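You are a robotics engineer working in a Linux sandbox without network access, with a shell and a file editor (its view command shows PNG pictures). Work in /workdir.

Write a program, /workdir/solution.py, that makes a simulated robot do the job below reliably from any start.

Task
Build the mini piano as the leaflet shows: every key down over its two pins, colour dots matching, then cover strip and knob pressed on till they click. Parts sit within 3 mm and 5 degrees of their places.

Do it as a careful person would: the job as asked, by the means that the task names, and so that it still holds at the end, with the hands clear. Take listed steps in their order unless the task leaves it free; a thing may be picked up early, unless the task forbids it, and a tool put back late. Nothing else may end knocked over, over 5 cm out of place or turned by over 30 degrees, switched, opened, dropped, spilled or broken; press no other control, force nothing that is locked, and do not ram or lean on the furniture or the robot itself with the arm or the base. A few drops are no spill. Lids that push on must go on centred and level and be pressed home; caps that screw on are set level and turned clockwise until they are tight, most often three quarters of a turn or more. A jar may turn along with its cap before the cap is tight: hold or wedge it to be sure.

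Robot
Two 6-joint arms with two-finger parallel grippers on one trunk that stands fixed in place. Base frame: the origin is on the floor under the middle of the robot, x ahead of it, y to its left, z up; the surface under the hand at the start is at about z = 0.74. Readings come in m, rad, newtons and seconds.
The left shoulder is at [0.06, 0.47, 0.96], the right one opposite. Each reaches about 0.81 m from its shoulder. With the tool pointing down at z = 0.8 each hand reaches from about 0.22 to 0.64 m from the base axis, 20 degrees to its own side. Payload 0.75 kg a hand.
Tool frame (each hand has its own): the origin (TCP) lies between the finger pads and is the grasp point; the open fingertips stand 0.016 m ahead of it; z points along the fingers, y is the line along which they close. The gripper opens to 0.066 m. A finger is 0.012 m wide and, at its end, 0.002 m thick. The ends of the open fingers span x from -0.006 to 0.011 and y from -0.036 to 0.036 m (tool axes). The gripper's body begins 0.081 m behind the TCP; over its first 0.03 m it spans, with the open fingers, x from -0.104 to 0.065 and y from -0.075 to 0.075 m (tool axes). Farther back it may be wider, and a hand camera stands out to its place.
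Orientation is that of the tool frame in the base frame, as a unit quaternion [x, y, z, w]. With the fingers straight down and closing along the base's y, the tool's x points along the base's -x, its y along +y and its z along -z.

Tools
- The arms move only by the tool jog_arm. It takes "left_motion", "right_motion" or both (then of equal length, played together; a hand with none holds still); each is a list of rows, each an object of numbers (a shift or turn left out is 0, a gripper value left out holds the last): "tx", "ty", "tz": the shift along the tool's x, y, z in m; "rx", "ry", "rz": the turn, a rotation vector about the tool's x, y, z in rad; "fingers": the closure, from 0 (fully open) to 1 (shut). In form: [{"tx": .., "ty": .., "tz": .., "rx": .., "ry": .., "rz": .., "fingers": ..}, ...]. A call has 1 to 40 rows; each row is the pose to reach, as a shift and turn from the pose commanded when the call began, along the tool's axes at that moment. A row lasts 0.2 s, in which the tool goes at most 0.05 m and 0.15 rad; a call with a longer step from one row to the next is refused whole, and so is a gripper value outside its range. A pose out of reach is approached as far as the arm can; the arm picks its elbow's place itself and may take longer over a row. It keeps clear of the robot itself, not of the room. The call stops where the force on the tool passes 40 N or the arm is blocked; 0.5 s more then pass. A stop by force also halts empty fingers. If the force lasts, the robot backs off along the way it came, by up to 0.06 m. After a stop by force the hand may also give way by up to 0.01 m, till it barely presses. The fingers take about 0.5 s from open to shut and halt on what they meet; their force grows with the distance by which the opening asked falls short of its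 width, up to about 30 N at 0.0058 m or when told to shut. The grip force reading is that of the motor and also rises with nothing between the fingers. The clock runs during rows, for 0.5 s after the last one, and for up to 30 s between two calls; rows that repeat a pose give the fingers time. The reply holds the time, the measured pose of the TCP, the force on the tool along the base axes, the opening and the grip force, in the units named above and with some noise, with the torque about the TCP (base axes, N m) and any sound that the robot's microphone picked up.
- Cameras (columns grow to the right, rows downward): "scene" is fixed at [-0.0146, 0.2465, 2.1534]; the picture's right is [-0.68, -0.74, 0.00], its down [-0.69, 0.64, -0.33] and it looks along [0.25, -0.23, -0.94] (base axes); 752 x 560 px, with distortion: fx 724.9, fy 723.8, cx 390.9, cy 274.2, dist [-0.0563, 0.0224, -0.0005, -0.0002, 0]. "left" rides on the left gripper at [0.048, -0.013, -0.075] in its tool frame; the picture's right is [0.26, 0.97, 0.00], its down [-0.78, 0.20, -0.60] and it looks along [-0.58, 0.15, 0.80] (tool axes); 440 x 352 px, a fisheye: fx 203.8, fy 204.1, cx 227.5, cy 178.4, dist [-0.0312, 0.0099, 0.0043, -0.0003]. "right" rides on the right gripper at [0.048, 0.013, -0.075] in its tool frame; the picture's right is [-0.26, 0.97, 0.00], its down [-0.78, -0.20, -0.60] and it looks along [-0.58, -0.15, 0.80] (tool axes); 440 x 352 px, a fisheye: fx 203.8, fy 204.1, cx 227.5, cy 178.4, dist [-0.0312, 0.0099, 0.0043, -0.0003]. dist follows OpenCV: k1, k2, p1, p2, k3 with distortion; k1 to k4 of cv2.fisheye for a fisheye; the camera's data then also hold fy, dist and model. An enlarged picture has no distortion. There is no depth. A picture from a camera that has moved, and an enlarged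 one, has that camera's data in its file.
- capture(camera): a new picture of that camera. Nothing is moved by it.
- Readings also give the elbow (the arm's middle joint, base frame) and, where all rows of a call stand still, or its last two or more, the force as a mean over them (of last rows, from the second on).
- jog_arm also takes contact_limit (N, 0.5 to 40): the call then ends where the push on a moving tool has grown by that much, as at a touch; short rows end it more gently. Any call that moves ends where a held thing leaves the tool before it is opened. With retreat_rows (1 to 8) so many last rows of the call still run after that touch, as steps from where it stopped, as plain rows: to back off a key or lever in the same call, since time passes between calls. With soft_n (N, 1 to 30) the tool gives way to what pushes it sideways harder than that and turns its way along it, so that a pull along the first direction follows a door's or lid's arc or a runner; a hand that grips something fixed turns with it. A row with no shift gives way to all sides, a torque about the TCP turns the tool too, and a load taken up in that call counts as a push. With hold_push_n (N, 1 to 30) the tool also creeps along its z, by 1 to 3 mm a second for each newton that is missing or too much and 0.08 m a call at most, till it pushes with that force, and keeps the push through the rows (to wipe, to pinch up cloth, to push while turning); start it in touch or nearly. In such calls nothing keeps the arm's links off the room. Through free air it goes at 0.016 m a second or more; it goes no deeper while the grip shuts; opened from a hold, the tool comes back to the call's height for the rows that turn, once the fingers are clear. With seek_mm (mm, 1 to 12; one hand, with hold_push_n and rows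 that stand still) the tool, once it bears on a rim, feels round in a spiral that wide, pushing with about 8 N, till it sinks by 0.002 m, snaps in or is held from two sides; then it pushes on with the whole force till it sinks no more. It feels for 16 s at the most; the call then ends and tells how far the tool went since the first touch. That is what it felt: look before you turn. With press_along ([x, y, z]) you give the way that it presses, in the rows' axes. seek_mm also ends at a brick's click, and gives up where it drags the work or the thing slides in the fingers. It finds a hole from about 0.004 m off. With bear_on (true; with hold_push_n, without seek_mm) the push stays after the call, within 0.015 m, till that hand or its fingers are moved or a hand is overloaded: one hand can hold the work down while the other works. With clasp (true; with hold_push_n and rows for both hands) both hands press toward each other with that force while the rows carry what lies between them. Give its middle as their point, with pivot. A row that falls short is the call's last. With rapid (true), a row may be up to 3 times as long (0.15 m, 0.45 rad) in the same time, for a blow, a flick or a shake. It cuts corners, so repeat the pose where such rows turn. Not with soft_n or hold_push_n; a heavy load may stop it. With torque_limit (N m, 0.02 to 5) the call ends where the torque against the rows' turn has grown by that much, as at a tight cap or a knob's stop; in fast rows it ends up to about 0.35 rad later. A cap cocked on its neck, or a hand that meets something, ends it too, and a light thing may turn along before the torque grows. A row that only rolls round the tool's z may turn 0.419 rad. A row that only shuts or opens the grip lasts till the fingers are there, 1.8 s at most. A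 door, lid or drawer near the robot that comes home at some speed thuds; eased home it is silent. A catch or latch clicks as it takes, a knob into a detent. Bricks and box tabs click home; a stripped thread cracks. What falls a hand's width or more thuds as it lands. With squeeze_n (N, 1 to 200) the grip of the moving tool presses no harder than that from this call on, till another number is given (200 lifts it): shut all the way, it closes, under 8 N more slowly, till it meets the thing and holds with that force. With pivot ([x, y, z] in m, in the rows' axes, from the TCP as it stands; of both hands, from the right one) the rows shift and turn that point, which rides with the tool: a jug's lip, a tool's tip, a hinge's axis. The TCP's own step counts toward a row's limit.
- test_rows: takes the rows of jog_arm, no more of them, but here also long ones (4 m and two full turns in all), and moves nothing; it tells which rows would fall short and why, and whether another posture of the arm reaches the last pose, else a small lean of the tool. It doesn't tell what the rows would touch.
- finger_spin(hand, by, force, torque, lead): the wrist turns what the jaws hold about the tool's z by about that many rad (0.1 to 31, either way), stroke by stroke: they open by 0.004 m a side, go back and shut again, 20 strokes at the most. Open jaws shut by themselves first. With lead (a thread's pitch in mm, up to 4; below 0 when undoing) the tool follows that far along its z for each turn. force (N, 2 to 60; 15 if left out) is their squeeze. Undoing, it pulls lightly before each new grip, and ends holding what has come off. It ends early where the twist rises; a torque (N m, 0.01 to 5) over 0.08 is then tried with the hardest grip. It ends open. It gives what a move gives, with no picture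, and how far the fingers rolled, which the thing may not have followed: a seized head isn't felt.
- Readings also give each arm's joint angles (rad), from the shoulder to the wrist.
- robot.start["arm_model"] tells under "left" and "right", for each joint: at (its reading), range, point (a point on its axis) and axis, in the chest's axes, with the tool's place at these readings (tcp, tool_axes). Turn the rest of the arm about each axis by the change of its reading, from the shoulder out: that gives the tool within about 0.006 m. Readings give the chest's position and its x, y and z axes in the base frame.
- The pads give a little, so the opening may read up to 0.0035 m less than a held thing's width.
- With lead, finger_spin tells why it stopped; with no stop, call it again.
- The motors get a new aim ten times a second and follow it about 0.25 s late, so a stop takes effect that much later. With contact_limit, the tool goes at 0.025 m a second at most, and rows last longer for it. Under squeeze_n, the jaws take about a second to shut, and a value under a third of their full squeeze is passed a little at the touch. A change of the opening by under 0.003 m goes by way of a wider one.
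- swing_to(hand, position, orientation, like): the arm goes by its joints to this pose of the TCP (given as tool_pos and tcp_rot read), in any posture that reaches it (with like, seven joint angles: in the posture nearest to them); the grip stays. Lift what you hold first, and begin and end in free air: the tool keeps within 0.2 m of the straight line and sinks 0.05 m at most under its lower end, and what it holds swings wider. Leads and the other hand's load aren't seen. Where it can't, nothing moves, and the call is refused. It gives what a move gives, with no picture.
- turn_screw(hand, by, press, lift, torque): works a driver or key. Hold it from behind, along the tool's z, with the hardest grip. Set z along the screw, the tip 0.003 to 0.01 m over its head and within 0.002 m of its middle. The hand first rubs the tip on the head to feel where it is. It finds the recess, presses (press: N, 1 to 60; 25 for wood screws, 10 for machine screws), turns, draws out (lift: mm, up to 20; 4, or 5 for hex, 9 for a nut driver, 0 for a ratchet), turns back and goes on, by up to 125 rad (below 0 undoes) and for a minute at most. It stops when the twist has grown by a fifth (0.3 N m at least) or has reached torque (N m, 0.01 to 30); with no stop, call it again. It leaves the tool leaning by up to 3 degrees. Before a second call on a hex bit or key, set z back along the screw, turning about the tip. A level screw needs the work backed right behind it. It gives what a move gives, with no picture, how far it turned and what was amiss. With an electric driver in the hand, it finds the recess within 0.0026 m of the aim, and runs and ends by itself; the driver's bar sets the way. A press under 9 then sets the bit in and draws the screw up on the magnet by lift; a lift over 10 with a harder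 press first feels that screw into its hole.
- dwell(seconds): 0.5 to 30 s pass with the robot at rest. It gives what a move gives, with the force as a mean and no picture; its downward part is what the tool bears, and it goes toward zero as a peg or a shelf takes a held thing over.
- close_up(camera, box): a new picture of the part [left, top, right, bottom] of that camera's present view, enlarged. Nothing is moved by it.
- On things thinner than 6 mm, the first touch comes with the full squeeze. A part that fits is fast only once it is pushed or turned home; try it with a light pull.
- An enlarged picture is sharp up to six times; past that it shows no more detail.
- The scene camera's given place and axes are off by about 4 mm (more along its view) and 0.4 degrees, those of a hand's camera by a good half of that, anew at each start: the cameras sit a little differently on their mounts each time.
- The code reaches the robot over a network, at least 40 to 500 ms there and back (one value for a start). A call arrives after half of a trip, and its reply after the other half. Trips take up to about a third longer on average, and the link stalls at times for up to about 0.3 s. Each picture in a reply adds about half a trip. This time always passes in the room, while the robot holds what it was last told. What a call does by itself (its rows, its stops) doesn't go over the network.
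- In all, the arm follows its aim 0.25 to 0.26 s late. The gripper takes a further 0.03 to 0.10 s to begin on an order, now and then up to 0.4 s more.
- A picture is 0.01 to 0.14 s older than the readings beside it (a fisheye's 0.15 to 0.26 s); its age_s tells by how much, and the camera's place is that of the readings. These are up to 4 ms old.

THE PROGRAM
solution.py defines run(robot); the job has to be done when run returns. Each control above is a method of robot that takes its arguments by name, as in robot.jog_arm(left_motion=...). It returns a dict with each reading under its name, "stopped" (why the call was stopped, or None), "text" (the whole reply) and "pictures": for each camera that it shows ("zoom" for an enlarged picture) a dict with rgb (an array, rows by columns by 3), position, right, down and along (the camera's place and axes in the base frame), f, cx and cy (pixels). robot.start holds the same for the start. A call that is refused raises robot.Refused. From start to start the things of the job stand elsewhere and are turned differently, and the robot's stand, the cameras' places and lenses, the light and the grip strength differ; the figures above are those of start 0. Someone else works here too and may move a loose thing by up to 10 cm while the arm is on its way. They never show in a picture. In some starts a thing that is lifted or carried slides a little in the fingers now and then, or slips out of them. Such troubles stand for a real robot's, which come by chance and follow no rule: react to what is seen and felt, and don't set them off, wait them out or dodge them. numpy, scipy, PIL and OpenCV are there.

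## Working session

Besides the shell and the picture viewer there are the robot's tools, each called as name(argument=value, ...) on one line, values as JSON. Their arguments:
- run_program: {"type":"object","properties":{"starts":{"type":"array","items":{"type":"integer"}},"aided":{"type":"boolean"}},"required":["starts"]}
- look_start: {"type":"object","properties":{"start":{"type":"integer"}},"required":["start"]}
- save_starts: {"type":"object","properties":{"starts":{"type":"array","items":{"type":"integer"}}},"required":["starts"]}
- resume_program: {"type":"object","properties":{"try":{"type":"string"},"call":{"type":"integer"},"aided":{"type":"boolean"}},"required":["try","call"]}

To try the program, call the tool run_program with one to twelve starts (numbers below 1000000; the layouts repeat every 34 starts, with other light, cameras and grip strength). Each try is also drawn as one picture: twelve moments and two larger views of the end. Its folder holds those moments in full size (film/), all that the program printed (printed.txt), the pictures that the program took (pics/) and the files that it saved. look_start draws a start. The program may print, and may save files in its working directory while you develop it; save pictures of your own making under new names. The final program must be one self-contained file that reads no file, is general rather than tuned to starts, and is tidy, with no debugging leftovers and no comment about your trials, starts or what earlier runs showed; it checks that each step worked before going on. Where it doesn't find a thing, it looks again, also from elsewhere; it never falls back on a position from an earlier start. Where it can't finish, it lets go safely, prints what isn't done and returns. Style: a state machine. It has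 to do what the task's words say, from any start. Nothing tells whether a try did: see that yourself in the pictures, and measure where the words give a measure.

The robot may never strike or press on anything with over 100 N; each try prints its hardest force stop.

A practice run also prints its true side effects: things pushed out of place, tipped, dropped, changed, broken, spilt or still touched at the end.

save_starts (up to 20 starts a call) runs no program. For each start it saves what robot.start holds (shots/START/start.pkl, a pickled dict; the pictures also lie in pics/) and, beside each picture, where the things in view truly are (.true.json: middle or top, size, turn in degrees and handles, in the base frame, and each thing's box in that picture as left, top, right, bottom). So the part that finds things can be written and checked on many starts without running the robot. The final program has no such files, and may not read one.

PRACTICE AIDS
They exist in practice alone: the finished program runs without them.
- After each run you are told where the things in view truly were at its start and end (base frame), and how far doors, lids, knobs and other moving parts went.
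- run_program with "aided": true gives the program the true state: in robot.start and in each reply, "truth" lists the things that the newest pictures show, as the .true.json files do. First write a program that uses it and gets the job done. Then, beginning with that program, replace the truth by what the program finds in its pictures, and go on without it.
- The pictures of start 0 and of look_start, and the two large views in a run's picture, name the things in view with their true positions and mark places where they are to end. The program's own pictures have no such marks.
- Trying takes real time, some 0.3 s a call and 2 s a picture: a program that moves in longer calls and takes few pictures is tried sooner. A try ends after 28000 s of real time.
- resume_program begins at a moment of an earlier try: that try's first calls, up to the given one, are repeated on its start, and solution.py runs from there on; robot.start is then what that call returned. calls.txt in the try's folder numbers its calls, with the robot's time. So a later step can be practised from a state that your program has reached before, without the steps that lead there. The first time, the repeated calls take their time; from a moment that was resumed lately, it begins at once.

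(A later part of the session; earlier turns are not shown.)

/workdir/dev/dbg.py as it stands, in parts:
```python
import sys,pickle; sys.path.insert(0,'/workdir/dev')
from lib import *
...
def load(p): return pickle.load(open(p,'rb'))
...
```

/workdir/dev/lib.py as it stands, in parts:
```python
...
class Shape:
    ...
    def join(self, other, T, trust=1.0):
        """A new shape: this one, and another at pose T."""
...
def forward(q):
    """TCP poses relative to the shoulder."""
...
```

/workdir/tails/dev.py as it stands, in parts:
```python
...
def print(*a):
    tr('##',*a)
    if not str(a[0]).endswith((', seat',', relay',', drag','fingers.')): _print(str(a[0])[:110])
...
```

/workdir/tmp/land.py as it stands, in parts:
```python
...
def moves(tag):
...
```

run_program(starts=[158,160,164,136,148,139,153,142])

```text
start 158: the program ran to its end; ended at 1128 s after 698 calls; force stops 0; side effects: none; picture: runs/027_start158/film.png
truly, at the start (base frame, m): red-dot piano key middle [0.273, 0.261, 0.748], turned 67.0 degrees; orange-dot piano key middle [0.447, -0.305, 0.748], turned -104.0 degrees; yellow-dot piano key middle [0.52, 0.291, 0.748], turned 8.0 degrees; green-dot piano key middle [0.239, 0.154, 0.748], turned -102.0 degrees; teal-dot piano key middle [0.287, -0.376, 0.748], turned -92.0 degrees; blue-dot piano key middle [0.266, 0.076, 0.748], turned -91.0 degrees; purple-dot piano key middle [0.406, 0.171, 0.748], turned -96.0 degrees; pink-dot piano key middle [0.246, -0.29, 0.748], turned -59.0 degrees; black piano key middle [0.508, 0.013, 0.753], turned -126.0 degrees; black piano key middle [0.444, 0.113, 0.753], turned -87.0 degrees; black piano key middle [0.415, 0.276, 0.753], turned -26.0 degrees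; black piano key middle [0.49, -0.393, 0.753], turned -79.0 degrees; black piano key middle [0.48, -0.241, 0.753], turned -84.0 degrees; cover strip middle [0.217, -0.082, 0.749], turned -82.0 degrees; volume knob middle [0.535, -0.139, 0.749], turned 171.0 degrees; piano frame middle [0.363, -0.082, 0.768], turned -90.0 degrees
truly, at the end (base frame, m): red-dot piano key middle [0.363, -0.015, 0.768], turned -90.0 degrees; orange-dot piano key middle [0.363, -0.038, 0.768], turned -90.0 degrees; yellow-dot piano key middle [0.363, -0.062, 0.768], turned -90.0 degrees; green-dot piano key middle [0.363, -0.086, 0.768], turned -90.0 degrees; teal-dot piano key middle [0.364, -0.109, 0.768], turned -90.0 degrees; blue-dot piano key middle [0.363, -0.132, 0.768], turned -90.0 degrees; purple-dot piano key middle [0.364, -0.156, 0.768], turned -90.0 degrees; pink-dot piano key middle [0.363, -0.179, 0.768], turned -90.0 degrees; black piano key middle [0.384, -0.094, 0.773], turned -90.0 degrees; black piano key middle [0.384, -0.052, 0.773], turned -90.0 degrees; black piano key middle [0.384, -0.024, 0.773], turned -90.0 degrees; black piano key middle [0.384, -0.147, 0.773], turned -90.0 degrees; black piano key middle [0.384, -0.121, 0.773], turned -90.0 degrees; cover strip middle [0.423, -0.097, 0.787], turned 90.0 degrees; volume knob middle [0.33, 0.022, 0.795], turned 143.0 degrees; brown mailer right inner wall middle [0.315, 0.463, 0.741], turned to 0.0 degrees (shut 90.0, open 0.0)
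truly, parts that move: brown mailer right inner wall turns from 90 (shut) to 0 (open) degrees: 0 at the start, 0 to 0 on the way, 0 at the end
Trouble in lower: the knob does not go over its pins
The piano is built.
t 1128 cpu 71 calls 698 mem 313

start 160: the program ran to its end; ended at 1218 s after 680 calls; force stops 0; side effects: none; picture: runs/027_start160/film.png
truly, at the start (base frame, m): red-dot piano key middle [0.294, 0.101, 0.748], turned -93.0 degrees; orange-dot piano key middle [0.444, -0.344, 0.748], turned -109.0 degrees; yellow-dot piano key middle [0.446, 0.206, 0.748], turned -87.0 degrees; green-dot piano key middle [0.26, 0.252, 0.748], turned -93.0 degrees; teal-dot piano key middle [0.222, -0.5, 0.748], turned 32.0 degrees; blue-dot piano key middle [0.344, 0.031, 0.748], turned -88.0 degrees; purple-dot piano key middle [0.498, 0.077, 0.748], turned -115.0 degrees; pink-dot piano key middle [0.253, -0.343, 0.748], turned -82.0 degrees; black piano key middle [0.319, 0.168, 0.753], turned -52.0 degrees; black piano key middle [0.474, 0.272, 0.753], turned 54.0 degrees; black piano key middle [0.479, 0.149, 0.753], turned -86.0 degrees; black piano key middle [0.328, -0.546, 0.753], turned -131.0 degrees; black piano key middle [0.509, -0.148, 0.753], turned -75.0 degrees; cover strip middle [0.201, -0.147, 0.749], turned -89.0 degrees; volume knob middle [0.444, -0.439, 0.749], turned 165.0 degrees; piano frame middle [0.363, -0.132, 0.768], turned -90.0 degrees
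truly, at the end (base frame, m): red-dot piano key middle [0.361, -0.065, 0.768], turned -89.0 degrees; orange-dot piano key middle [0.361, -0.088, 0.768], turned -90.0 degrees; yellow-dot piano key middle [0.361, -0.111, 0.768], turned -90.0 degrees; green-dot piano key middle [0.361, -0.135, 0.768], turned -90.0 degrees; teal-dot piano key middle [0.361, -0.159, 0.768], turned -90.0 degrees; blue-dot piano key middle [0.361, -0.182, 0.768], turned -90.0 degrees; purple-dot piano key middle [0.361, -0.205, 0.768], turned -90.0 degrees; pink-dot piano key middle [0.361, -0.229, 0.768], turned -90.0 degrees; black piano key middle [0.382, -0.102, 0.773], turned -90.0 degrees; black piano key middle [0.382, -0.074, 0.773], turned -90.0 degrees; black piano key middle [0.381, -0.143, 0.773], turned -90.0 degrees; black piano key middle [0.382, -0.197, 0.773], turned -90.0 degrees; black piano key middle [0.381, -0.17, 0.773], turned -90.0 degrees; cover strip middle [0.421, -0.146, 0.787], turned 90.0 degrees; volume knob middle [0.327, -0.028, 0.795], turned 119.0 degrees; brown mailer right wall top middle [0.315, 0.453, 0.741], turned to 0.0 degrees (shut 90.0, open 0.0)
truly, parts that move: brown mailer right outer wall turns from 90 (shut) to 0 (open) degrees: -0 at the start, -0 to -0 on the way, -0 at the end; brown mailer right wall top turns from 90 (shut) to 0 (open) degrees: 0 at the start, 0 to 0 on the way, 0 at the end
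The piano is built.
t 1218 cpu 64 calls 680 mem 347

start 164: the program ran to its end; ended at 980 s after 564 calls; force stops 0; side effects: none; picture: runs/027_start164/film.png
truly, at the start (base frame, m): red-dot piano key middle [0.518, 0.296, 0.748], turned 86.0 degrees; orange-dot piano key middle [0.59, -0.404, 0.748], turned -104.0 degrees; yellow-dot piano key middle [0.564, 0.218, 0.748], turned -65.0 degrees; green-dot piano key middle [0.291, 0.215, 0.748], turned -79.0 degrees; teal-dot piano key middle [0.415, -0.528, 0.748], turned 120.0 degrees; blue-dot piano key middle [0.294, 0.05, 0.748], turned 99.0 degrees; purple-dot piano key middle [0.521, 0.088, 0.748], turned -87.0 degrees; pink-dot piano key middle [0.422, -0.354, 0.748], turned -140.0 degrees; black piano key middle [0.379, 0.151, 0.753], turned -68.0 degrees; black piano key middle [0.433, 0.03, 0.753], turned -102.0 degrees; black piano key middle [0.546, 0.134, 0.753], turned -87.0 degrees; black piano key middle [0.561, -0.198, 0.753], turned -38.0 degrees; black piano key middle [0.545, -0.309, 0.753], turned -102.0 degrees; cover strip middle [0.27, -0.121, 0.749], turned -80.0 degrees; volume knob middle [0.257, -0.271, 0.749], turned 73.0 degrees; piano frame middle [0.413, -0.132, 0.768], turned -90.0 degrees
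truly, at the end (base frame, m): red-dot piano key middle [0.414, -0.065, 0.768], turned -90.0 degrees; orange-dot piano key middle [0.414, -0.088, 0.768], turned -90.0 degrees; yellow-dot piano key middle [0.413, -0.111, 0.768], turned -90.0 degrees; green-dot piano key middle [0.414, -0.135, 0.768], turned -90.0 degrees; teal-dot piano key middle [0.414, -0.159, 0.768], turned -90.0 degrees; blue-dot piano key middle [0.414, -0.182, 0.768], turned -90.0 degrees; purple-dot piano key middle [0.414, -0.206, 0.768], turned -90.0 degrees; pink-dot piano key middle [0.414, -0.229, 0.768], turned -90.0 degrees; black piano key middle [0.434, -0.074, 0.773], turned -90.0 degrees; black piano key middle [0.435, -0.143, 0.773], turned -90.0 degrees; black piano key middle [0.435, -0.102, 0.773], turned -90.0 degrees; black piano key middle [0.435, -0.17, 0.773], turned -90.0 degrees; black piano key middle [0.434, -0.197, 0.773], turned -90.0 degrees; cover strip middle [0.473, -0.147, 0.787], turned -90.0 degrees; volume knob middle [0.38, -0.028, 0.795], turned -151.0 degrees; brown mailer right front ear middle [0.272, 0.51, 0.741], turned to -0.0 degrees (shut 90.0, open 0.0)
truly, parts that move: brown mailer right front ear turns from 90 (shut) to 0 (open) degrees: -0 at the start, -0 to -0 on the way, -0 at the end; brown mailer right outer wall turns from 90 (shut) to 0 (open) degrees: -0 at the start, -0 to -0 on the way, -0 at the end
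The piano is built.
t 980 cpu 58 calls 564 mem 340

start 136: the program ran to its end; ended at 1142 s after 694 calls; force stops 0; side effects: none; picture: runs/027_start136/film.png
truly, at the start (base frame, m): red-dot piano key middle [0.237, 0.063, 0.748], turned -82.0 degrees; orange-dot piano key middle [0.415, -0.424, 0.748], turned -96.0 degrees; yellow-dot piano key middle [0.52, 0.209, 0.748], turned 4.0 degrees; green-dot piano key middle [0.333, 0.185, 0.748], turned -98.0 degrees; teal-dot piano key middle [0.353, -0.601, 0.748], turned 135.0 degrees; blue-dot piano key middle [0.295, -0.017, 0.748], turned -82.0 degrees; purple-dot piano key middle [0.489, 0.073, 0.748], turned 79.0 degrees; pink-dot piano key middle [0.266, -0.398, 0.748], turned -55.0 degrees; black piano key middle [0.323, 0.115, 0.753], turned -79.0 degrees; black piano key middle [0.544, -0.117, 0.753], turned 18.0 degrees; black piano key middle [0.481, -0.095, 0.753], turned -164.0 degrees; black piano key middle [0.539, -0.487, 0.753], turned -117.0 degrees; black piano key middle [0.474, -0.334, 0.753], turned -86.0 degrees; cover strip middle [0.237, -0.185, 0.749], turned -87.0 degrees; volume knob middle [0.326, -0.511, 0.749], turned 125.0 degrees; piano frame middle [0.363, -0.182, 0.768], turned -90.0 degrees
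truly, at the end (base frame, m): red-dot piano key middle [0.363, -0.115, 0.768], turned -90.0 degrees; orange-dot piano key middle [0.363, -0.138, 0.768], turned -90.0 degrees; yellow-dot piano key middle [0.363, -0.162, 0.768], turned -90.0 degrees; green-dot piano key middle [0.362, -0.185, 0.768], turned -89.0 degrees; teal-dot piano key middle [0.363, -0.209, 0.768], turned -89.0 degrees; blue-dot piano key middle [0.363, -0.232, 0.768], turned -90.0 degrees; purple-dot piano key middle [0.363, -0.256, 0.768], turned -90.0 degrees; pink-dot piano key middle [0.363, -0.28, 0.768], turned -89.0 degrees; black piano key middle [0.383, -0.124, 0.773], turned -90.0 degrees; black piano key middle [0.383, -0.153, 0.773], turned -89.0 degrees; black piano key middle [0.383, -0.194, 0.773], turned -90.0 degrees; black piano key middle [0.383, -0.247, 0.773], turned -90.0 degrees; black piano key middle [0.383, -0.22, 0.773], turned -90.0 degrees; cover strip middle [0.422, -0.197, 0.787], turned -90.0 degrees; volume knob middle [0.328, -0.079, 0.795], turned 106.0 degrees; brown mailer right outer wall middle [0.315, 0.444, 0.741], turned to -0.0 degrees (shut 90.0, open 0.0)
truly, parts that move: brown mailer right outer wall turns from 90 (shut) to 0 (open) degrees: -0 at the start, -0 to -0 on the way, -0 at the end
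Trouble in lower: the knob does not go over its pins
The piano is built.
t 1142 cpu 78 calls 694 mem 362

start 148: the program ran to its end; ended at 1094 s after 627 calls; force stops 0; side effects: none; picture: runs/027_start148/film.png
truly, at the start (base frame, m): red-dot piano key middle [0.369, 0.153, 0.748], turned -92.0 degrees; orange-dot piano key middle [0.528, -0.353, 0.748], turned -80.0 degrees; yellow-dot piano key middle [0.539, 0.252, 0.748], turned -90.0 degrees; green-dot piano key middle [0.376, 0.275, 0.748], turned -79.0 degrees; teal-dot piano key middle [0.297, -0.427, 0.748], turned 169.0 degrees; blue-dot piano key middle [0.339, 0.092, 0.748], turned -99.0 degrees; purple-dot piano key middle [0.597, 0.144, 0.748], turned 15.0 degrees; pink-dot piano key middle [0.604, -0.461, 0.748], turned -44.0 degrees; black piano key middle [0.441, 0.2, 0.753], turned -97.0 degrees; black piano key middle [0.7, 0.322, 0.753], turned -34.0 degrees; black piano key middle [0.638, -0.059, 0.753], turned -177.0 degrees; black piano key middle [0.52, -0.269, 0.753], turned -52.0 degrees; black piano key middle [0.391, -0.424, 0.753], turned -125.0 degrees; cover strip middle [0.314, -0.147, 0.749], turned -95.0 degrees; volume knob middle [0.584, -0.119, 0.749], turned 115.0 degrees; memory stick box middle [0.335, 0.365, 0.748], turned -8.0 degrees
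truly, at the end (base frame, m): red-dot piano key middle [0.465, -0.014, 0.768], turned -89.0 degrees; orange-dot piano key middle [0.465, -0.037, 0.768], turned -89.0 degrees; yellow-dot piano key middle [0.465, -0.061, 0.768], turned -89.0 degrees; green-dot piano key middle [0.465, -0.084, 0.768], turned -90.0 degrees; teal-dot piano key middle [0.466, -0.108, 0.768], turned -89.0 degrees; blue-dot piano key middle [0.466, -0.131, 0.768], turned -89.0 degrees; purple-dot piano key middle [0.466, -0.155, 0.768], turned -89.0 degrees; pink-dot piano key middle [0.467, -0.179, 0.768], turned -89.0 degrees; black piano key middle [0.485, -0.052, 0.773], turned -89.0 degrees; black piano key middle [0.485, -0.023, 0.773], turned -90.0 degrees; black piano key middle [0.486, -0.092, 0.773], turned -89.0 degrees; black piano key middle [0.486, -0.119, 0.773], turned -89.0 degrees; black piano key middle [0.487, -0.146, 0.773], turned -90.0 degrees; cover strip middle [0.525, -0.095, 0.787], turned 91.0 degrees; volume knob middle [0.431, 0.022, 0.795], turned -179.0 degrees; brown mailer right front ear middle [0.322, 0.56, 0.741], turned to -0.0 degrees (shut 90.0, open 0.0)
truly, parts that move: brown mailer right front ear turns from 90 (shut) to 0 (open) degrees: -0 at the start, -0 to -0 on the way, -0 at the end
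The piano is built.
t 1094 cpu 64 calls 627 mem 357

start 139: the program ran to its end; ended at 1324 s after 736 calls; force stops 0; side effects: none; picture: runs/027_start139/film.png
truly, at the start (base frame, m): red-dot piano key middle [0.404, 0.162, 0.748], turned -94.0 degrees; orange-dot piano key middle [0.512, -0.361, 0.748], turned 97.0 degrees; yellow-dot piano key middle [0.443, 0.247, 0.748], turned -99.0 degrees; green-dot piano key middle [0.588, 0.286, 0.748], turned -31.0 degrees; teal-dot piano key middle [0.445, -0.479, 0.748], turned 140.0 degrees; blue-dot piano key middle [0.415, 0.096, 0.748], turned -85.0 degrees; purple-dot piano key middle [0.608, 0.185, 0.748], turned -86.0 degrees; pink-dot piano key middle [0.349, -0.365, 0.748], turned -87.0 degrees; black piano key middle [0.288, 0.168, 0.753], turned 164.0 degrees; black piano key middle [0.617, 0.081, 0.753], turned 18.0 degrees; black piano key middle [0.618, -0.019, 0.753], turned -123.0 degrees; black piano key middle [0.33, -0.249, 0.753], turned -29.0 degrees; black piano key middle [0.618, -0.166, 0.753], turned -8.0 degrees; cover strip middle [0.305, -0.06, 0.749], turned -89.0 degrees; volume knob middle [0.564, -0.287, 0.749], turned 142.0 degrees; piano frame middle [0.463, -0.082, 0.768], turned -90.0 degrees
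truly, at the end (base frame, m): red-dot piano key middle [0.464, -0.014, 0.768], turned -90.0 degrees; orange-dot piano key middle [0.464, -0.038, 0.768], turned -90.0 degrees; yellow-dot piano key middle [0.464, -0.061, 0.768], turned -90.0 degrees; green-dot piano key middle [0.464, -0.085, 0.768], turned -89.0 degrees; teal-dot piano key middle [0.464, -0.108, 0.768], turned -90.0 degrees; blue-dot piano key middle [0.465, -0.132, 0.768], turned -90.0 degrees; purple-dot piano key middle [0.465, -0.155, 0.768], turned -90.0 degrees; pink-dot piano key middle [0.465, -0.179, 0.768], turned -90.0 degrees; black piano key middle [0.484, -0.023, 0.773], turned -89.0 degrees; black piano key middle [0.484, -0.052, 0.773], turned -90.0 degrees; black piano key middle [0.485, -0.093, 0.773], turned -90.0 degrees; black piano key middle [0.486, -0.146, 0.773], turned -90.0 degrees; black piano key middle [0.485, -0.12, 0.773], turned -90.0 degrees; cover strip middle [0.524, -0.096, 0.787], turned -90.0 degrees; volume knob middle [0.43, 0.022, 0.795], turned -87.0 degrees; brown mailer right front ear middle [0.322, 0.56, 0.741], turned to -0.0 degrees (shut 90.0, open 0.0)
truly, parts that move: brown mailer right front ear turns from 90 (shut) to 0 (open) degrees: -0 at the start, -0 to -0 on the way, -0 at the end
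Trouble in grasp: the black key is not under the hand
Trouble in grasp: the right arm was stopped: stopped in row 11 (right hand): the held thing left the tool; the
Trouble in grasp: the right arm was stopped: stopped in row 11 (right hand): the held thing left the tool; the
Trouble in press: the cover strip does not click
The piano is built.
t 1324 cpu 74 calls 736 mem 346

start 153: the program ran to its end; ended at 1441 s after 654 calls; force stops 0; side effects: none; picture: runs/027_start153/film.png
truly, at the start (base frame, m): red-dot piano key middle [0.342, 0.163, 0.748], turned -83.0 degrees; orange-dot piano key middle [0.609, -0.284, 0.748], turned -82.0 degrees; yellow-dot piano key middle [0.674, 0.232, 0.748], turned 171.0 degrees; green-dot piano key middle [0.345, 0.254, 0.748], turned -103.0 degrees; teal-dot piano key middle [0.369, -0.405, 0.748], turned 81.0 degrees; blue-dot piano key middle [0.437, 0.082, 0.748], turned -95.0 degrees; purple-dot piano key middle [0.517, 0.318, 0.748], turned -25.0 degrees; pink-dot piano key middle [0.356, -0.34, 0.748], turned -90.0 degrees; black piano key middle [0.361, 0.312, 0.753], turned 88.0 degrees; black piano key middle [0.611, 0.078, 0.753], turned -33.0 degrees; black piano key middle [0.533, 0.184, 0.753], turned -32.0 degrees; black piano key middle [0.464, -0.297, 0.753], turned 89.0 degrees; black piano key middle [0.571, -0.353, 0.753], turned 67.0 degrees; cover strip middle [0.317, -0.052, 0.749], turned 91.0 degrees; volume knob middle [0.589, -0.441, 0.749], turned -99.0 degrees; piano frame middle [0.463, -0.082, 0.768], turned -90.0 degrees
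truly, at the end (base frame, m): red-dot piano key middle [0.464, -0.013, 0.768], turned -90.0 degrees; orange-dot piano key middle [0.464, -0.037, 0.768], turned -89.0 degrees; yellow-dot piano key middle [0.464, -0.06, 0.768], turned -90.0 degrees; green-dot piano key middle [0.464, -0.084, 0.768], turned -90.0 degrees; teal-dot piano key middle [0.464, -0.108, 0.768], turned -89.0 degrees; blue-dot piano key middle [0.464, -0.131, 0.768], turned -90.0 degrees; purple-dot piano key middle [0.465, -0.154, 0.768], turned -90.0 degrees; pink-dot piano key middle [0.465, -0.178, 0.768], turned -89.0 degrees; black piano key middle [0.485, -0.022, 0.773], turned -90.0 degrees; black piano key middle [0.485, -0.092, 0.773], turned -90.0 degrees; black piano key middle [0.484, -0.051, 0.773], turned -89.0 degrees; black piano key middle [0.485, -0.119, 0.773], turned -90.0 degrees; black piano key middle [0.485, -0.146, 0.773], turned -90.0 degrees; cover strip middle [0.524, -0.095, 0.787], turned -90.0 degrees; volume knob middle [0.43, 0.023, 0.795], turned 45.0 degrees; brown mailer right front ear middle [0.322, 0.56, 0.741], turned to -0.0 degrees (shut 90.0, open 0.0)
truly, parts that move: brown mailer right front ear turns from 90 (shut) to 0 (open) degrees: -0 at the start, -0 to -0 on the way, -0 at the end
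Trouble in press: the cover strip does not click
Trouble in press: the knob does not click
The piano is built.
t 1441 cpu 62 calls 654 mem 315

start 142: the program ran to its end; ended at 1095 s after 635 calls; force stops 0; side effects: none; picture: runs/027_start142/film.png
truly, at the start (base frame, m): red-dot piano key middle [0.368, 0.049, 0.748], turned -97.0 degrees; orange-dot piano key middle [0.465, -0.529, 0.748], turned 179.0 degrees; yellow-dot piano key middle [0.641, 0.116, 0.748], turned -19.0 degrees; green-dot piano key middle [0.339, 0.165, 0.748], turned -106.0 degrees; teal-dot piano key middle [0.34, -0.444, 0.748], turned -93.0 degrees; blue-dot piano key middle [0.361, -0.018, 0.748], turned -85.0 degrees; purple-dot piano key middle [0.552, 0.008, 0.748], turned -94.0 degrees; pink-dot piano key middle [0.475, -0.369, 0.748], turned -65.0 degrees; black piano key middle [0.519, 0.136, 0.753], turned -117.0 degrees; black piano key middle [0.595, -0.132, 0.753], turned 24.0 degrees; black piano key middle [0.492, 0.232, 0.753], turned 26.0 degrees; black piano key middle [0.342, -0.546, 0.753], turned -143.0 degrees; black piano key middle [0.571, -0.355, 0.753], turned 180.0 degrees; cover strip middle [0.33, -0.248, 0.749], turned -94.0 degrees; volume knob middle [0.52, -0.446, 0.749], turned 28.0 degrees; memory stick box middle [0.335, 0.265, 0.748], turned -8.0 degrees
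truly, at the end (base frame, m): red-dot piano key middle [0.463, -0.113, 0.768], turned -90.0 degrees; orange-dot piano key middle [0.463, -0.137, 0.768], turned -91.0 degrees; yellow-dot piano key middle [0.463, -0.16, 0.768], turned -91.0 degrees; green-dot piano key middle [0.463, -0.184, 0.768], turned -91.0 degrees; teal-dot piano key middle [0.463, -0.208, 0.768], turned -90.0 degrees; blue-dot piano key middle [0.463, -0.231, 0.768], turned -90.0 degrees; purple-dot piano key middle [0.463, -0.254, 0.768], turned -91.0 degrees; pink-dot piano key middle [0.462, -0.278, 0.768], turned -90.0 degrees; black piano key middle [0.483, -0.151, 0.773], turned -90.0 degrees; black piano key middle [0.483, -0.192, 0.773], turned -90.0 degrees; black piano key middle [0.484, -0.123, 0.773], turned -91.0 degrees; black piano key middle [0.483, -0.246, 0.773], turned -90.0 degrees; black piano key middle [0.483, -0.22, 0.773], turned -90.0 degrees; cover strip middle [0.523, -0.196, 0.787], turned -90.0 degrees; volume knob middle [0.43, -0.077, 0.795], turned -17.0 degrees; brown mailer right front ear middle [0.322, 0.46, 0.741], turned to -0.0 degrees (shut 90.0, open 0.0)
truly, parts that move: brown mailer right front ear turns from 90 (shut) to 0 (open) degrees: -0 at the start, -0 to -0 on the way, -0 at the end
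Trouble in grasp: the right arm was stopped: stopped in row 10 (right hand): the held thing left the tool; the
The piano is built.
t 1095 cpu 69 calls 635 mem 360
```

```bash
cd /workdir; grep -n "Trouble" runs/027_*/trace.txt | cut -c1-110; cat tmp/seg.sh
```

```text
runs/027_start136/trace.txt:698:[630] 1050s ## Trouble in lower: the knob does not go over its pins
runs/027_start139/trace.txt:198:[190] 362s ## Trouble in grasp: the black key is not under the hand
runs/027_start139/trace.txt:557:[532] 986s ## Trouble in grasp: the right arm was stopped: stopped in row 11 (
runs/027_start139/trace.txt:575:[554] 1035s ## Trouble in grasp: the right arm was stopped: stopped in row 11 
runs/027_start139/trace.txt:684:[646] 1180s ## Trouble in press: the cover strip does not click
runs/027_start142/trace.txt:318:[302] 523s ## Trouble in grasp: the right arm was stopped: stopped in row 10 (
runs/027_start153/trace.txt:611:[556] 1227s ## Trouble in press: the cover strip does not click
runs/027_start153/trace.txt:674:[616] 1345s ## Trouble in press: the knob does not click
runs/027_start158/trace.txt:726:[639] 1030s ## Trouble in lower: the knob does not go over its pins
#!/bin/bash
# seg.sh RUN from to : compact trace segment
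awk -v a=$2 -v b=$3 '{i=substr($1,2,length($1)-2)+0} i>=a&&i<=b' /workdir/runs/$1/trace.txt | tr -s ' ' | sed -E 's/\[ /[/g; s/ \]/]/g; s/^\[([0-9]+)\] [0-9]+s/\1/; s/\. / /g; s/\.\]/]/g' | grep -Ev "${4:-zzzz}" | cut -c1-120
```

```bash
cd /workdir; bash tmp/seg.sh 027_start158 570 700 'frame|load|sight|cal |rival' ; echo; bash tmp/seg.sh 027_start136 560 700 'frame|load|sight|cal |rival' | tr '\n' ';'
```

```text
571 ERR [-0.1 -0.4 9.3 -0.4 -0.3 10.5]
573 ERR [1.3 -2 5.6 0.4 -2 5.9]
573 -> press
575 !! ['heard: snap']
576 -> release
579 -> check_seat
580 -> choose
580 ## knob: right arm, seat
580 -> approach cost 0.1 grip [0 0 8.6] z [-1.2 -0 -9.9] x 1.0 src [558.2 -138.5] goal [348.9 21.4]
582 -> grasp
589 -> line_up
591 ERR [-2.1 0.4 59.5]
591 -> lower
593 ERR [0.5 2.1 23.9]
595 ERR [-0.5 -0.6 22.4]
597 ERR [-0.6 0.4 13.7]
599 ERR [-0.1 1.2 11.5]
601 ERR [-0.7 1.2 11.4]
603 ERR [-1 -0.5 14.1]
605 ERR [1.7 2.2 17]
607 ERR [-1.8 -1.2 19.3]
609 ERR [0 0.6 24.4]
611 ERR [1.9 1 16.4]
613 ERR [-0.2 -1.5 13.1]
615 ERR [0.4 1.3 13.4]
617 ERR [-0.1 0.2 13.3]
619 ERR [-0.3 1.3 11.7]
621 ERR [-0.5 1.3 11.1]
623 ERR [-0.9 -1.1 12.4]
625 ERR [0.5 0.2 14.4]
627 ERR [0.3 1 12.4]
629 ERR [-0.5 0.9 11]
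631 ERR [-0.2 -0.9 13.7]
633 ERR [0.1 -0.5 13]
635 ERR [-0.2 0.8 11.1]
637 ERR [-0.5 0.9 10.9]
639 ERR [0.8 0.4 16.5]
639 ## Trouble in lower: the knob does not go over its pins
640 -> set_down
647 -> check_spot
648 -> choose
648 ## knob: left arm, seat
648 -> approach cost 0.0 grip [0 0 8] z [0 0 -10] x -1.0 src [258 25] goal [348.9 21.4]
651 -> grasp
658 -> line_up
660 ERR [-2.8 -0.7 60]
660 -> lower
662 ERR [0.1 -0.2 22.9]
664 ERR [-0.4 0.5 13]
666 ERR [-0 -1.5 11.2]
668 ERR [-0.7 -1.3 10.4]
670 ERR [-0.2 0.6 14.1]
672 ERR [0.5 -1.8 11.6]
674 ERR [-0.1 -1.5 11]
676 ERR [-0.3 0.5 13.5]
678 ERR [0.1 -1.5 11.3]
680 ERR [-0.5 -1.4 10.5]
682 ERR [0.4 -0.5 13.6]
684 ERR [-0.5 -0.9 11.6]
686 ERR [-0.5 -1.3 10.7]
688 ERR [0.6 0.7 12.8]
690 ERR [-1 -0.6 7]
690 -> press
691 !! ['heard: snap']
692 -> release
695 -> check_seat
696 -> choose
696 -> finish
697 ## The piano is built.

560 ERR [2.1 1.9 9.8 2 1.9 9.2];562 ERR [-0.4 0.3 12 -0.4 0.3 13.1];564 ERR [0.2 -0.7 3.8 0.7 -0.7 4.1];564 -> press;565 !! ['heard: snap'];566 -> release;569 -> check_seat;570 -> choose;570 ## knob: right arm, seat;570 -> approach cost 0.1 grip [0 0 8.6] z [-1.2 -0 -9.9] x 1.0 src [320.5 -505.9] goal [325.7 -73.6];572 -> grasp;579 -> line_up;582 ERR [1.6 -1.2 59.2];582 -> lower;584 ERR [0.3 0.8 21.8];586 ERR [-0.7 -0.4 22.1];588 ERR [0.5 0.6 15.9];590 ERR [2.8 -0.9 7.2];592 ERR [2.6 -0.6 12.9];594 ERR [0.7 0.3 21.9];596 ERR [-0.4 0.9 16];598 ERR [0.1 0.9 16];600 ERR [2.1 -0.7 13.8];602 ERR [1.9 -0.7 13.9];604 ERR [-1.6 -0.6 19.8];606 ERR [0.7 -0.2 22.3];608 ERR [0.7 0.4 15.4];610 ERR [2.6 -0.6 7.2];612 ERR [2.7 -0.8 13];614 ERR [1.7 0.6 23.9];616 ERR [-0.8 0.7 21.6];618 ERR [1.2 -0.2 14.8];620 ERR [1.1 0.3 14.8];622 ERR [0.9 0.5 15];624 ERR [3 0.2 13.2];626 ERR [2.2 -0.3 13.7];628 ERR [1.5 -0.6 14.2];630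 ERR [1.5 -0.3 14.4];630 ## Trouble in lower: the knob does not go over its pins;631 -> set_down;638 -> check_spot;639 -> choose;639 ## knob: right arm, seat;639 -> approach cost 0.0 grip [0 0 8] z [0 0 -10] x -1.0 src [327.6 3.4] goal [325.7 -73.6];641 -> grasp;648 -> line_up;650 ERR [1.6 2.1 58.5];650 -> lower;652 ERR [1.1 0.1 23.3];654 ERR [0.3 0.5 20.8];656 ERR [0.2 -0.3 13.6];658 ERR [-0.6 1.2 11.3];660 ERR [-0.7 1.1 11];662 ERR [-0.3 0.5 14.4];664 ERR [-0.5 0.9 11.2];666 ERR [-0.9 0.8 10.9];668 ERR [0.7 0.9 14.9];670 ERR [-0.7 -0.8 15];672 ERR [0.1 1.4 12];674 ERR [-0.8 0.9 11.2];676 ERR [-0.6 -0.6 14.1];678 ERR [-0.1 1.1 11.9];680 ERR [-0.6 1.3 11];682 ERR [-0.9 -1.1 12.3];684 ERR [0.3 0.1 14.3];686 ERR [-1 0.4 7];686 -> press;687 !! ['heard: snap'];688 -> release;691 -> check_seat;692 -> choose;692 -> finish;693 ## The piano is built.;
```

```bash
cd /workdir; bash tmp/seg.sh 027_start153 525 660 'frame|load|sight|cal |rival' | tr '\n' ';'; echo; echo; bash tmp/seg.sh 027_start139 610 700 'frame|load|sight|cal |rival' | tr '\n' ';'; echo; echo;  bash tmp/seg.sh 027_start139 178 192
```

```text
526 ERR [-0.9 -0.9 10.8 -1.2 -0.9 9.6];528 ERR [0.6 -0.4 12.7 0.6 -0.4 12.5];530 ERR [2 1.3 9.2 2.2 1.3 10.1];532 ERR [1.2 0.2 12.4 1.2 0.2 12];534 ERR [0.7 0.1 12.7 0.4 0.1 12.2];536 ERR [0.3 0.4 9.6 0.6 0.4 9.6];538 ERR [1.8 0.8 8.3 1.8 0.8 8.9];540 ERR [-0.3 -0.8 13.2 -0.6 -0.8 12.7];542 ERR [1.6 1.4 13 1.3 1.4 15];544 ERR [1.4 0 13.4 1.8 0 13.9];546 ERR [-0.8 -0.2 14 -0.7 -0.2 14];548 ERR [1.7 0.2 8.1 1 0.2 8.5];550 ERR [1.3 -0 7.1 1.3 -0 7.9];550 -> press;556 ## Trouble in press: the cover strip does not click;557 -> set_down;564 -> check_spot;565 -> choose;565 ## cover strip: right arm, seat;565 -> approach cost 0.4 grip [0 0 11.1] z [3 -0 -9.6] x 1.0 src [598.4 -213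] goal [526.2 -100.9];567 -> grasp;574 -> line_up;576 ERR [-1.1 -1.2 59.4 -1.9 -1.2 58.3];576 -> lower;578 ERR [0.5 0.2 23.2 0.7 0.2 24];580 ERR [0.4 0.3 12 -0.2 0.3 13.2];582 ERR [1.1 0.5 7.4 1 0.5 8.4];584 ERR [0.3 -0.7 3.3 0.2 -0.7 4.8];584 -> press;586 !! ['heard: snap'];587 -> release;590 -> check_seat;591 -> choose;591 ## knob: right arm, seat;591 -> approach cost 0.4 grip [0 0 9.5] z [2.8 -0 -9.6] x 1.0 src [593.8 -443.8] goal [432.4 17.5];593 -> grasp;600 -> line_up;602 ERR [-1 -1.4 55.7];602 -> lower;604 ERR [0.2 2 24.5];606 ERR [-0.4 0.2 22.5];608 ERR [-0.6 -0.1 13.4];610 ERR [0.5 0.9 9.1];610 -> press;616 ## Trouble in press: the knob does not click;617 -> set_down;625 -> check_spot;626 -> choose;626 ## knob: left arm, seat;626 -> approach cost 0.2 grip [0 0 8.6] z [-1.2 0 -9.9] x -1.0 src [342.9 21.9] goal [432.4 17.5];629 -> grasp;636 -> line_up;638 ERR [-0.2 0.7 60.1];638 -> lower;640 ERR [-0.4 0.4 23.8];642 ERR [-0 -0.3 15.1];644 ERR [1.4 -1 10.5];646 ERR [0.7 0.3 6];646 -> press;647 !! ['heard: snap'];648 -> release;651 -> check_seat;652 -> choose;652 -> finish;653 ## The piano is built.;

611 -> check_seat;612 -> choose;612 ## cover strip: right arm, seat;612 -> approach cost 0.3 grip [0 0 10.3] z [-1.5 0 -9.9] x -1.0 src [307.2 -54.7] goal [525.2 -90.7];614 -> grasp;623 -> line_up;626 ERR [0 0 58.7 -0.3 0 59.6];626 -> lower;628 ERR [-0 0.1 23.6 1.1 0 19.6];630 ERR [1.1 1.9 26.2 1.9 1.9 24.9];632 ERR [0.9 0 19.6 -0.1 0 20.6];634 ERR [1 0.8 15.3 0.1 0.8 16.9];636 ERR [-0.1 -0 12.7 -0.5 -0 13.3];638 ERR [1.2 0.2 7.9 1.6 0.2 8.2];640 ERR [0.8 -0.2 7.3 1.6 -0.3 7.5];640 -> press;646 ## Trouble in press: the cover strip does not click;647 -> set_down;650 ## The cover strip has slid in the fingers.;655 -> check_spot;656 -> choose;656 ## cover strip: right arm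, seat;656 -> approach cost 0.3 grip [0 0 10.3] z [1.5 -0 -9.9] x 1.0 src [329.5 -95.7] goal [525.2 -90.7];658 -> grasp;667 -> line_up;670 ERR [0.5 -0.2 61.6 -0 -0.2 61];670 -> lower;672 ERR [-1.4 0.5 21.5 -0.6 0.5 24.3];674 ERR [-0.2 1.4 23.9 -0.5 1.4 25.6];676 ERR [1 -0.3 22.3 0.5 -0.3 24.4];678 ERR [1.4 0.8 14.1 0.2 0.8 14.1];680 ERR [1.1 0.9 15.2 1.5 0.9 15.2];682 ERR [0.1 0.5 11.1 0.4 0.5 11.9];684 ERR [1.5 1.5 9.1 1.4 1.5 9];686 ERR [2.3 2 8.9 2 2 9];688 ERR [1 0.5 13.3 1.3 0.5 14.5];690 ERR [-0.1 0 14 0.4 0 15.8];692 ERR [0.8 -1.1 4 0.4 -1.1 4.2];692 -> press;694 !! ['heard: snap'];695 -> release;698 -> check_seat;699 -> choose;699 ## knob: right arm, seat;699 -> approach cost 0.3 grip [0 0 9.5] z [-2.8 -0 -9.6] x 1.0 src [566.5 -280.1] goal [431.6 27.9];

178 -> check_seat
179 frame 0.90/590 [0.2 -0.7 0.3 -2.3 -2.3 -2.2]
179 -> choose
179 ## black key: left arm, relay
179 -> approach cost 6.6 grip [-68 0 21.7] z [6.3 -1.1 -7.7] x -1.0 src [648.8 -31.3] goal [301.1 -274.5]
182 sight 0.87/186 [2.3 0.3 -0.2 0.5 0.2 0.2] tip [-4.4 0.7 57.5]
182 cal 0.87 [2.3 0.3 -0.2 0.5 0.2 0.2] -> [2.3 0.4 -0.2 0.7 0.2 0.3]
182 -> grasp
184 sight 0.72/118 [0.2 0 0.1 0.6 -0.3 0.8] tip [-3.6 0.8 14]
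186 sight 0.65/23 [-0 -0.1 -0.1 0 -0 1] tip [-2.6 0.2 -5.2]
188 sight 0.61/75 [-0.2 0.5 -0.2 0.1 -0.1 -0.2] tip [2 0.1 5.3]
190 sight 0.39/56 [0.3 0.3 0.3 0 0.3 0.5] tip [-0.6 -0.9 1.4]
190 ## Trouble in grasp: the black key is not under the hand
```

```bash
cd /workdir; cat > tmp/m.py <<'EOF'
import sys; sys.path.insert(0,'/workdir/dev')
from dbg import *
import re
tag,a,b=sys.argv[1],int(sys.argv[2]),int(sys.argv[3])
E={int(l[1:l.index(']')]):l[l.index('ERR')+4:].strip() for l in open('runs/%s/trace.txt'%tag) if ' ERR ' in l}
f=lambda v:' '.join('%3.0f'%x for x in v*1e3)
for i,side,q0,g,q1 in load('runs/%s/moves.pkl'%tag):
    if a<=i<=b: print(i,'want',f(g-q0),'| miss',f(q1-g),'|',((forward(q1)-forward(g))[:3,3]*1e3),re.sub(' +',' ',E.get(i+1,'')))
EOF
python3 tmp/m.py 027_start158 592 630; python3 tmp/m.py 027_start158 661 680;  python3 tmp/m.py 027_start136 583 612; bash tmp/seg.sh 027_start136 578 594
```

```text
592 want   0  68   0 -11 -41  14 | miss   0  -2  -4   4  -6  -2 | [0.2 2.5 2. ] [ 0.5 2.1 23.9]
594 want   0   3   0  -2   8   0 | miss   0  -1  -1   2   2   0 | [-0.3  0.   0.9] [-0.5 -0.6 22.4]
596 want   0  15   0   0 -13   0 | miss   0   0   0   1   1   2 | [-0.3 -0.1 -0.1] [-0.6 0.4 13.7]
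598 want   0  12   0  -3  -7   0 | miss   0  -6   0   0   0  -2 | [0.2 0.7 3.4] [-0.1 1.2 11.5]
600 want   0   8   0  -2   0   3 | miss   4  -5  -7   0   9   4 | [-1.7  1.8  4.7] [-0.7 1.2 11.4]
602 want   0  -5   0  -5   8   0 | miss   0   2  -2   2   2   1 | [-0.4 -0.  -0.5] [-1. -0.5 14.1]
604 want   0   0   0  -3  -3   0 | miss   0   0  -9  -1   3  -3 | [1.  1.7 2.7] [ 1.7 2.2 17. ]
606 want   0  -9   0   4  19   0 | miss   0   3   0   1   4  -5 | [-0.7 -1.  -2. ] [-1.8 -1.2 19.3]
608 want   0  -5   0  -5  -4   4 | miss   0  -2  -2   2   1  -2 | [-0.1  0.7  1.8] [ 0. 0.6 24.4]
610 want   0   0  36  -3 -46   8 | miss   0   0  -8  -8   2   2 | [2.2 1.2 2.8] [ 1.9 1. 16.4]
612 want   0   4   0   6   5  -4 | miss   0   2   0  -2   5  -1 | [-0.1 -1.4 -1.2] [-0.2 -1.5 13.1]
614 want   0   0   0   2  -6   2 | miss   0   0   0   1  -6  -2 | [0.2 1.2 0. ] [ 0.4 1.3 13.4]
616 want   0   0   0   0   6   0 | miss   0   0   0   0  -1   0 | [0.1 0.2 0. ] [-0.1 0.2 13.3]
618 want   0  11   0   0  -7   3 | miss   1  -8  -3   0   4  -2 | [0.  1.3 5.4] [-0.3 1.3 11.7]
620 want   0   8   0  -4   0   2 | miss   2  -6   2   1  -2  -2 | [-1.   1.2  2.7] [-0.5 1.3 11.1]
622 want  -8  -6   0  18   7 -11 | miss  -1   1   1   3   4  -6 | [-0.6 -1.1 -1.1] [-0.9 -1.1 12.4]
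624 want   0  -3   0  -2  -4   5 | miss  -1   1  -3  -2   5  -0 | [ 0.9 -0.7  0.5] [ 0.5 0.2 14.4]
626 want   0  13   0   2  -7   0 | miss   1  -8  -2  -2  -1   0 | [0.6 1.8 5.2] [ 0.3 1. 12.4]
628 want   0   9   0   0   0   3 | miss   0  -4  -7   2   8  -4 | [0.1 0.9 4. ] [-0.5 0.9 11. ]
630 want   0  -5   0  -3   7   2 | miss   0   2   0  -2   2   5 | [ 0.  -0.8 -1.3] [-0.2 -0.9 13.7]
661 want   5  72   0   0 -46   6 | miss   2  -4   1  -2  -1   1 | [0.7 0.  1.6] [ 0.1 -0.2 22.9]
663 want   0  16   0   0 -10   3 | miss   0   4   0  -1   1  -1 | [-0.5  0.5 -1.9] [-0.4 0.5 13. ]
665 want   0  11   0   0 -10   2 | miss   0  -8   0  -4   1  -2 | [-0.2 -1.1  4.2] [-0. -1.5 11.2]
667 want   0   8   0   4   0   0 | miss   0  -6  -1  -6   0   0 | [-0.4 -1.5  3.4] [-0.7 -1.3 10.4]
669 want   0  -7   0   6   9   0 | miss   0   0   0   1   3   0 | [-0.2  0.7 -0. ] [-0.2 0.6 14.1]
671 want   0  13   0   0 -11   0 | miss   0 -10   3  -3  -6   3 | [ 0.3 -1.6  4.3] [ 0.5 -1.8 11.6]
673 want   0  10   0   2   0   0 | miss   0  -8   0  -4   0   0 | [-0.1 -1.3  4. ] [-0.1 -1.5 11. ]
675 want   0  -6   0   4  10  -3 | miss  -2   1   2   3  -0  -0 | [-0.8  0.3 -1. ] [-0.3 0.5 13.5]
677 want   0  12   0   0 -11   0 | miss   0  -9   0  -2   1   0 | [ 0.2 -1.1  4.7] [ 0.1 -1.5 11.3]
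679 want   0   8   0   3   0  -3 | miss  -2  -6   0  -4   0   3 | [-1.2 -1.7  3.2] [-0.5 -1.4 10.5]
583 want   0  77   0  11 -45  -9 | miss   0   0   0   3  -2  -1 | [-0.1  0.7 -0. ] [ 0.3 0.8 21.8]
585 want   0   0   0   0   4   2 | miss   0   0   0   0   3  -2 | [-0.5 -0.5  0.1] [-0.7 -0.4 22.1]
587 want   0  16   0   0 -14   0 | miss   0  -4   0  -1  -0   0 | [0.5 0.3 1.8] [ 0.5 0.6 15.9]
589 want   0   0  33   2 -50  -3 | miss  -3   0  -1  -6  -2   3 | [ 2.5 -1.  -0. ] [ 2.8 -0.9 7.2]
591 want   6 -14   0   0  14   3 | miss  -4   4  -4  -2   1  -0 | [ 2.  -0.7 -0.9] [ 2.6 -0.6 12.9]
593 want   0 -18   0  11  18 -11 | miss   0   0   0   2  -2   1 | [-0.1  0.5 -0.1] [ 0.7 0.3 21.9]
595 want   0  16   0   2  -8  -4 | miss   0  -4   0   3   1   2 | [-0.2  0.6  2.1] [-0.4 0.9 16. ]
597 want   0   3   0  -4   0  -2 | miss   1  -1  -1  -1   0   2 | [0.  0.6 0.8] [ 0.1 0.9 16. ]
599 want   0   4   0  -2   0   0 | miss   0  -0   0  -9  -2   5 | [ 1.5 -0.7 -0.1] [ 2.1 -0.7 13.8]
601 want   0   0   0  10   4  -5 | miss  -3   0   0  -5  -4   2 | [ 2.3 -0.8 -0.2] [ 1.9 -0.7 13.9]
603 want   4 -17   0   0  13   2 | miss   5   6  -2  -3   5   5 | [-2.3  0.3 -2.2] [-1.6 -0.6 19.8]
605 want   0  -5   0  -5  -3   2 | miss   0   0  -2  -4   1   3 | [ 0.8 -0.2  0.3] [ 0.7 -0.2 22.3]
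607 want   0  17   0   4 -10  -4 | miss   0  -0  -3  -2   3   4 | [0.4 0.1 0.8] [ 0.7 0.4 15.4]
609 want   0  17   0   2  -9  -4 | miss  -6   1  -2  -2  -1  -5 | [ 3.1 -1.2  0. ] [ 2.6 -0.6 7.2]
611 want   0 -14   0  11  15  -2 | miss  -3   3  -2  -4  -1   0 | [ 2.1 -0.9 -0.9] [ 2.7 -0.8 13. ]
579 load 1.00/34 [-0.3 -0.5 -0.4 -0.2 -0.1 0.1] at [2.3 0.5 10.2] w 20.1
579 -> line_up
582 load 0.94/35 [0.7 -0.2 -0.4 -0.1 0.1 0.2] at [1.5 0.7 10.5] w 20.1
582 frame 0.87/922 [-1.2 0.3 -0.3 1.6 1.9 1.5]
582 ERR [1.6 -1.2 59.2]
582 -> lower
584 load 0.91/35 [-0.1 0 0 -0 -0 -0] at [1.6 0.7 10.5] w 20.1
584 frame 0.84/656 [-0.8 -0.3 0.5 -1.7 1 -2]
584 ERR [0.3 0.8 21.8]
586 load 0.86/35 [-0 0 0 -0 0 -0] at [1.6 0.7 10.5] w 20.1
586 frame 0.85/668 [-0.1 -0 -0.2 -0.2 1.1 0]
586 ERR [-0.7 -0.4 22.1]
588 load 0.91/35 [0 0 -0 -0 -0 -0] at [1.6 0.7 10.5] w 20.1
588 frame 0.83/625 [-0.1 -0.2 0.2 -0.9 0.3 -0.1]
588 ERR [0.5 0.6 15.9]
590 load 0.89/35 [-0 -0 -0 -0 0 0] at [1.6 0.7 10.5] w 20.1
590 frame 0.82/558 [0 -0.2 0.1 -1.8 -1.5 0.4]
590 ERR [2.8 -0.9 7.2]
592 load 0.83/35 [0 0 0 -0 0 -0] at [1.6 0.7 10.5] w 20.1
592 frame 0.79/612 [0.2 0.5 0.1 1.7 0.4 6.1]
592 ERR [2.6 -0.6 12.9]
594 load 0.83/35 [0 0 -0 0 0 -0] at [1.6 0.7 10.5] w 20.1
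594 frame 0.83/663 [-1 0.3 -0.3 1.3 1.9 -0.7]
594 ERR [0.7 0.3 21.9]
```

```bash
cd /workdir; cat > tmp/k.py <<'EOF'
import glob,re,sys,numpy as np
np.set_printoptions(precision=1,suppress=True,linewidth=200)
num=lambda s:np.array([float(x) for x in re.findall(r'-?\d+\.?\d*',s)])
name=sys.argv[1]
for f in sorted(sum([glob.glob('/workdir/runs/%s*/trace.txt'%t) for t in sys.argv[2:]],[])):
    on=False
    for l in open(f):
        if '## '+name+':' in l: on='seat' in l;dz=[];E=[];side=l.split()[-3];L=[];g=None
        if not on: continue
        if '-> approach' in l: g=l[l.index(' z '):l.index('src')]
        if ' sight ' in l: dz.append(num(l.split('[')[2])[2])
        if ' load ' in l: L.append(num(l.split('[')[3])[:4])
        if ' ERR [' in l: E.append(num(l.split('[')[2]))
        if ('snap' in l or 'Trouble' in l) and E:
            print(f.split('/')[3],side[0],'dz',np.array(dz),'at',L[0],'n',len(E),'last',E[-1],'OK' if 'snap' in l else l.split()[-1]);on=False
EOF
python3 tmp/k.py knob 021 023 027
```

```text
021_start40 r dz [ 4.  0. -1.] at [-0.4  0.4  7.4 20.7] n 5 last [ 1.2 -0.5  5.6] OK
021_start49 r dz [ 2.4  0.1 -0.5] at [ 0.1  0.3  9.4 21. ] n 6 last [-1.2 -1.3  4.1] OK
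021_start60 r dz [ 3.4 -0.2 -0.7 -0. ] at [ 1.1  0.2 10.3 21.2] n 6 last [-1.3 -1.4  5.4] OK
021_start68 r dz [ 5.  -0.5 -1.  -0.5] at [ 2.3  0.5  9.7 20.4] n 4 last [ 1.7 -0.4  5.7] OK
021_start71 r dz [ 4.2 -0.3 -0.4 -0.1] at [ 0.5  0.3 10.6 20.7] n 10 last [0.1 0.1 8.7] click
021_start71 l dz [ 3.1 -0.1 -0.6] at [ 0.5  0.5  9.4 20.9] n 4 last [ 1.  -0.4  8.3] OK
021_start75 r dz [ 4.6 -0.2 -0.3] at [ 0.9  0.3  9.2 20.7] n 15 last [0.  0.3 8.9] OK
021_start78 r dz [ 1.2 -0.6 -0.7] at [ 0.8  0.2  9.2 21.1] n 5 last [ 0.4 -0.2  6.1] click
021_start78 l dz [ 2.7  0.2 -0.1 -0.3] at [-0.1  0.1  7.9 20.5] n 6 last [ 0.2 -0.7  5.4] OK
023_start76 r dz [ 2.6 -0.  -0.1] at [ 0.9  0.1  8.9 20.5] n 7 last [ 0.8 -0.5  6.4] OK
023_start80 r dz [ 2.7 -0.3 -0.2  0.2] at [ 1.2 -0.  10.5 20.6] n 6 last [ 0.3 -0.1  8.9] click
023_start80 l dz [ 1.3 -0.2 -0.3] at [ 0.   0.1  7.7 20.9] n 4 last [ 0.4 -0.2  7.2] OK
023_start85 r dz [ 2.3 -0.1 -0.2 -0.6  0.1  0.1] at [ 0.6  0.1 11.1 20.9] n 17 last [-0.5 -0.1  6.7] OK
023_start87 r dz [ 3.7 -0.2 -0.5] at [ 0.8  0.4 11.1 20.4] n 23 last [-0.8 -0.8  5.5] OK
023_start97 r dz [ 4.1 -0.6  0.3] at [ 0.3  0.1 10.4 20.5] n 20 last [0.2 0.3 9.8] click
023_start97 l dz [ 3.   0.2 -0.1 -0.2] at [-0.1  0.4  9.8 20.5] n 4 last [0.5 0.3 8.3] OK
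027_start136 r dz [ 3.2 -0.2 -0.6] at [ 2.3  0.5 10.2 20.1] n 25 last [ 1.5 -0.3 14.4] pins
027_start136 r dz [ 2.9 -0.2  0.1] at [-1.4 -0.5  7.2 20.7] n 19 last [-1.   0.4  7. ] OK
027_start139 r dz [ 4.4  0.1 -0.4] at [-0.1  0.3  9.8 20.9] n 8 last [-0.4 -0.8  9. ] OK
027_start142 r dz [1.4 0.1 0.1] at [-0.8  0.1  7.4 20.9] n 6 last [ 0.7 -0.4  5.3] OK
027_start148 r dz [ 2.2 -0.2  0.4 -0.8 -0.6  0.3 -0.4 -0.3] at [ 1.7 -0.1 11.8 20.6] n 5 last [0.6 1.1 9.4] OK
027_start153 r dz [ 2.   0.1 -0.6] at [-0.6  0.   9.4 21. ] n 5 last [0.5 0.9 9.1] click
027_start153 l dz [ 3.  -0.2 -0.6] at [-1.3  0.2  8.5 20.6] n 5 last [0.7 0.3 6. ] OK
027_start158 r dz [ 3.6 -0.4 -1. ] at [ 1.3  0.2  9.2 20.9] n 25 last [ 0.8  0.4 16.5] pins
027_start158 l dz [ 2.9  0.4 -0. ] at [-0.9  0.4  9.3 20.6] n 16 last [-1.  -0.6  7. ] OK
027_start160 r dz [ 2.9  0.1 -0.3] at [ 1.1  0.1  7.9 20.8] n 5 last [ 0.7 -0.2  5.8] OK
027_start164 r dz [ 1.1  0.5 -0.2] at [-2.7  0.3  8.4 20.5] n 5 last [0.6 0.1 7.5] OK
```

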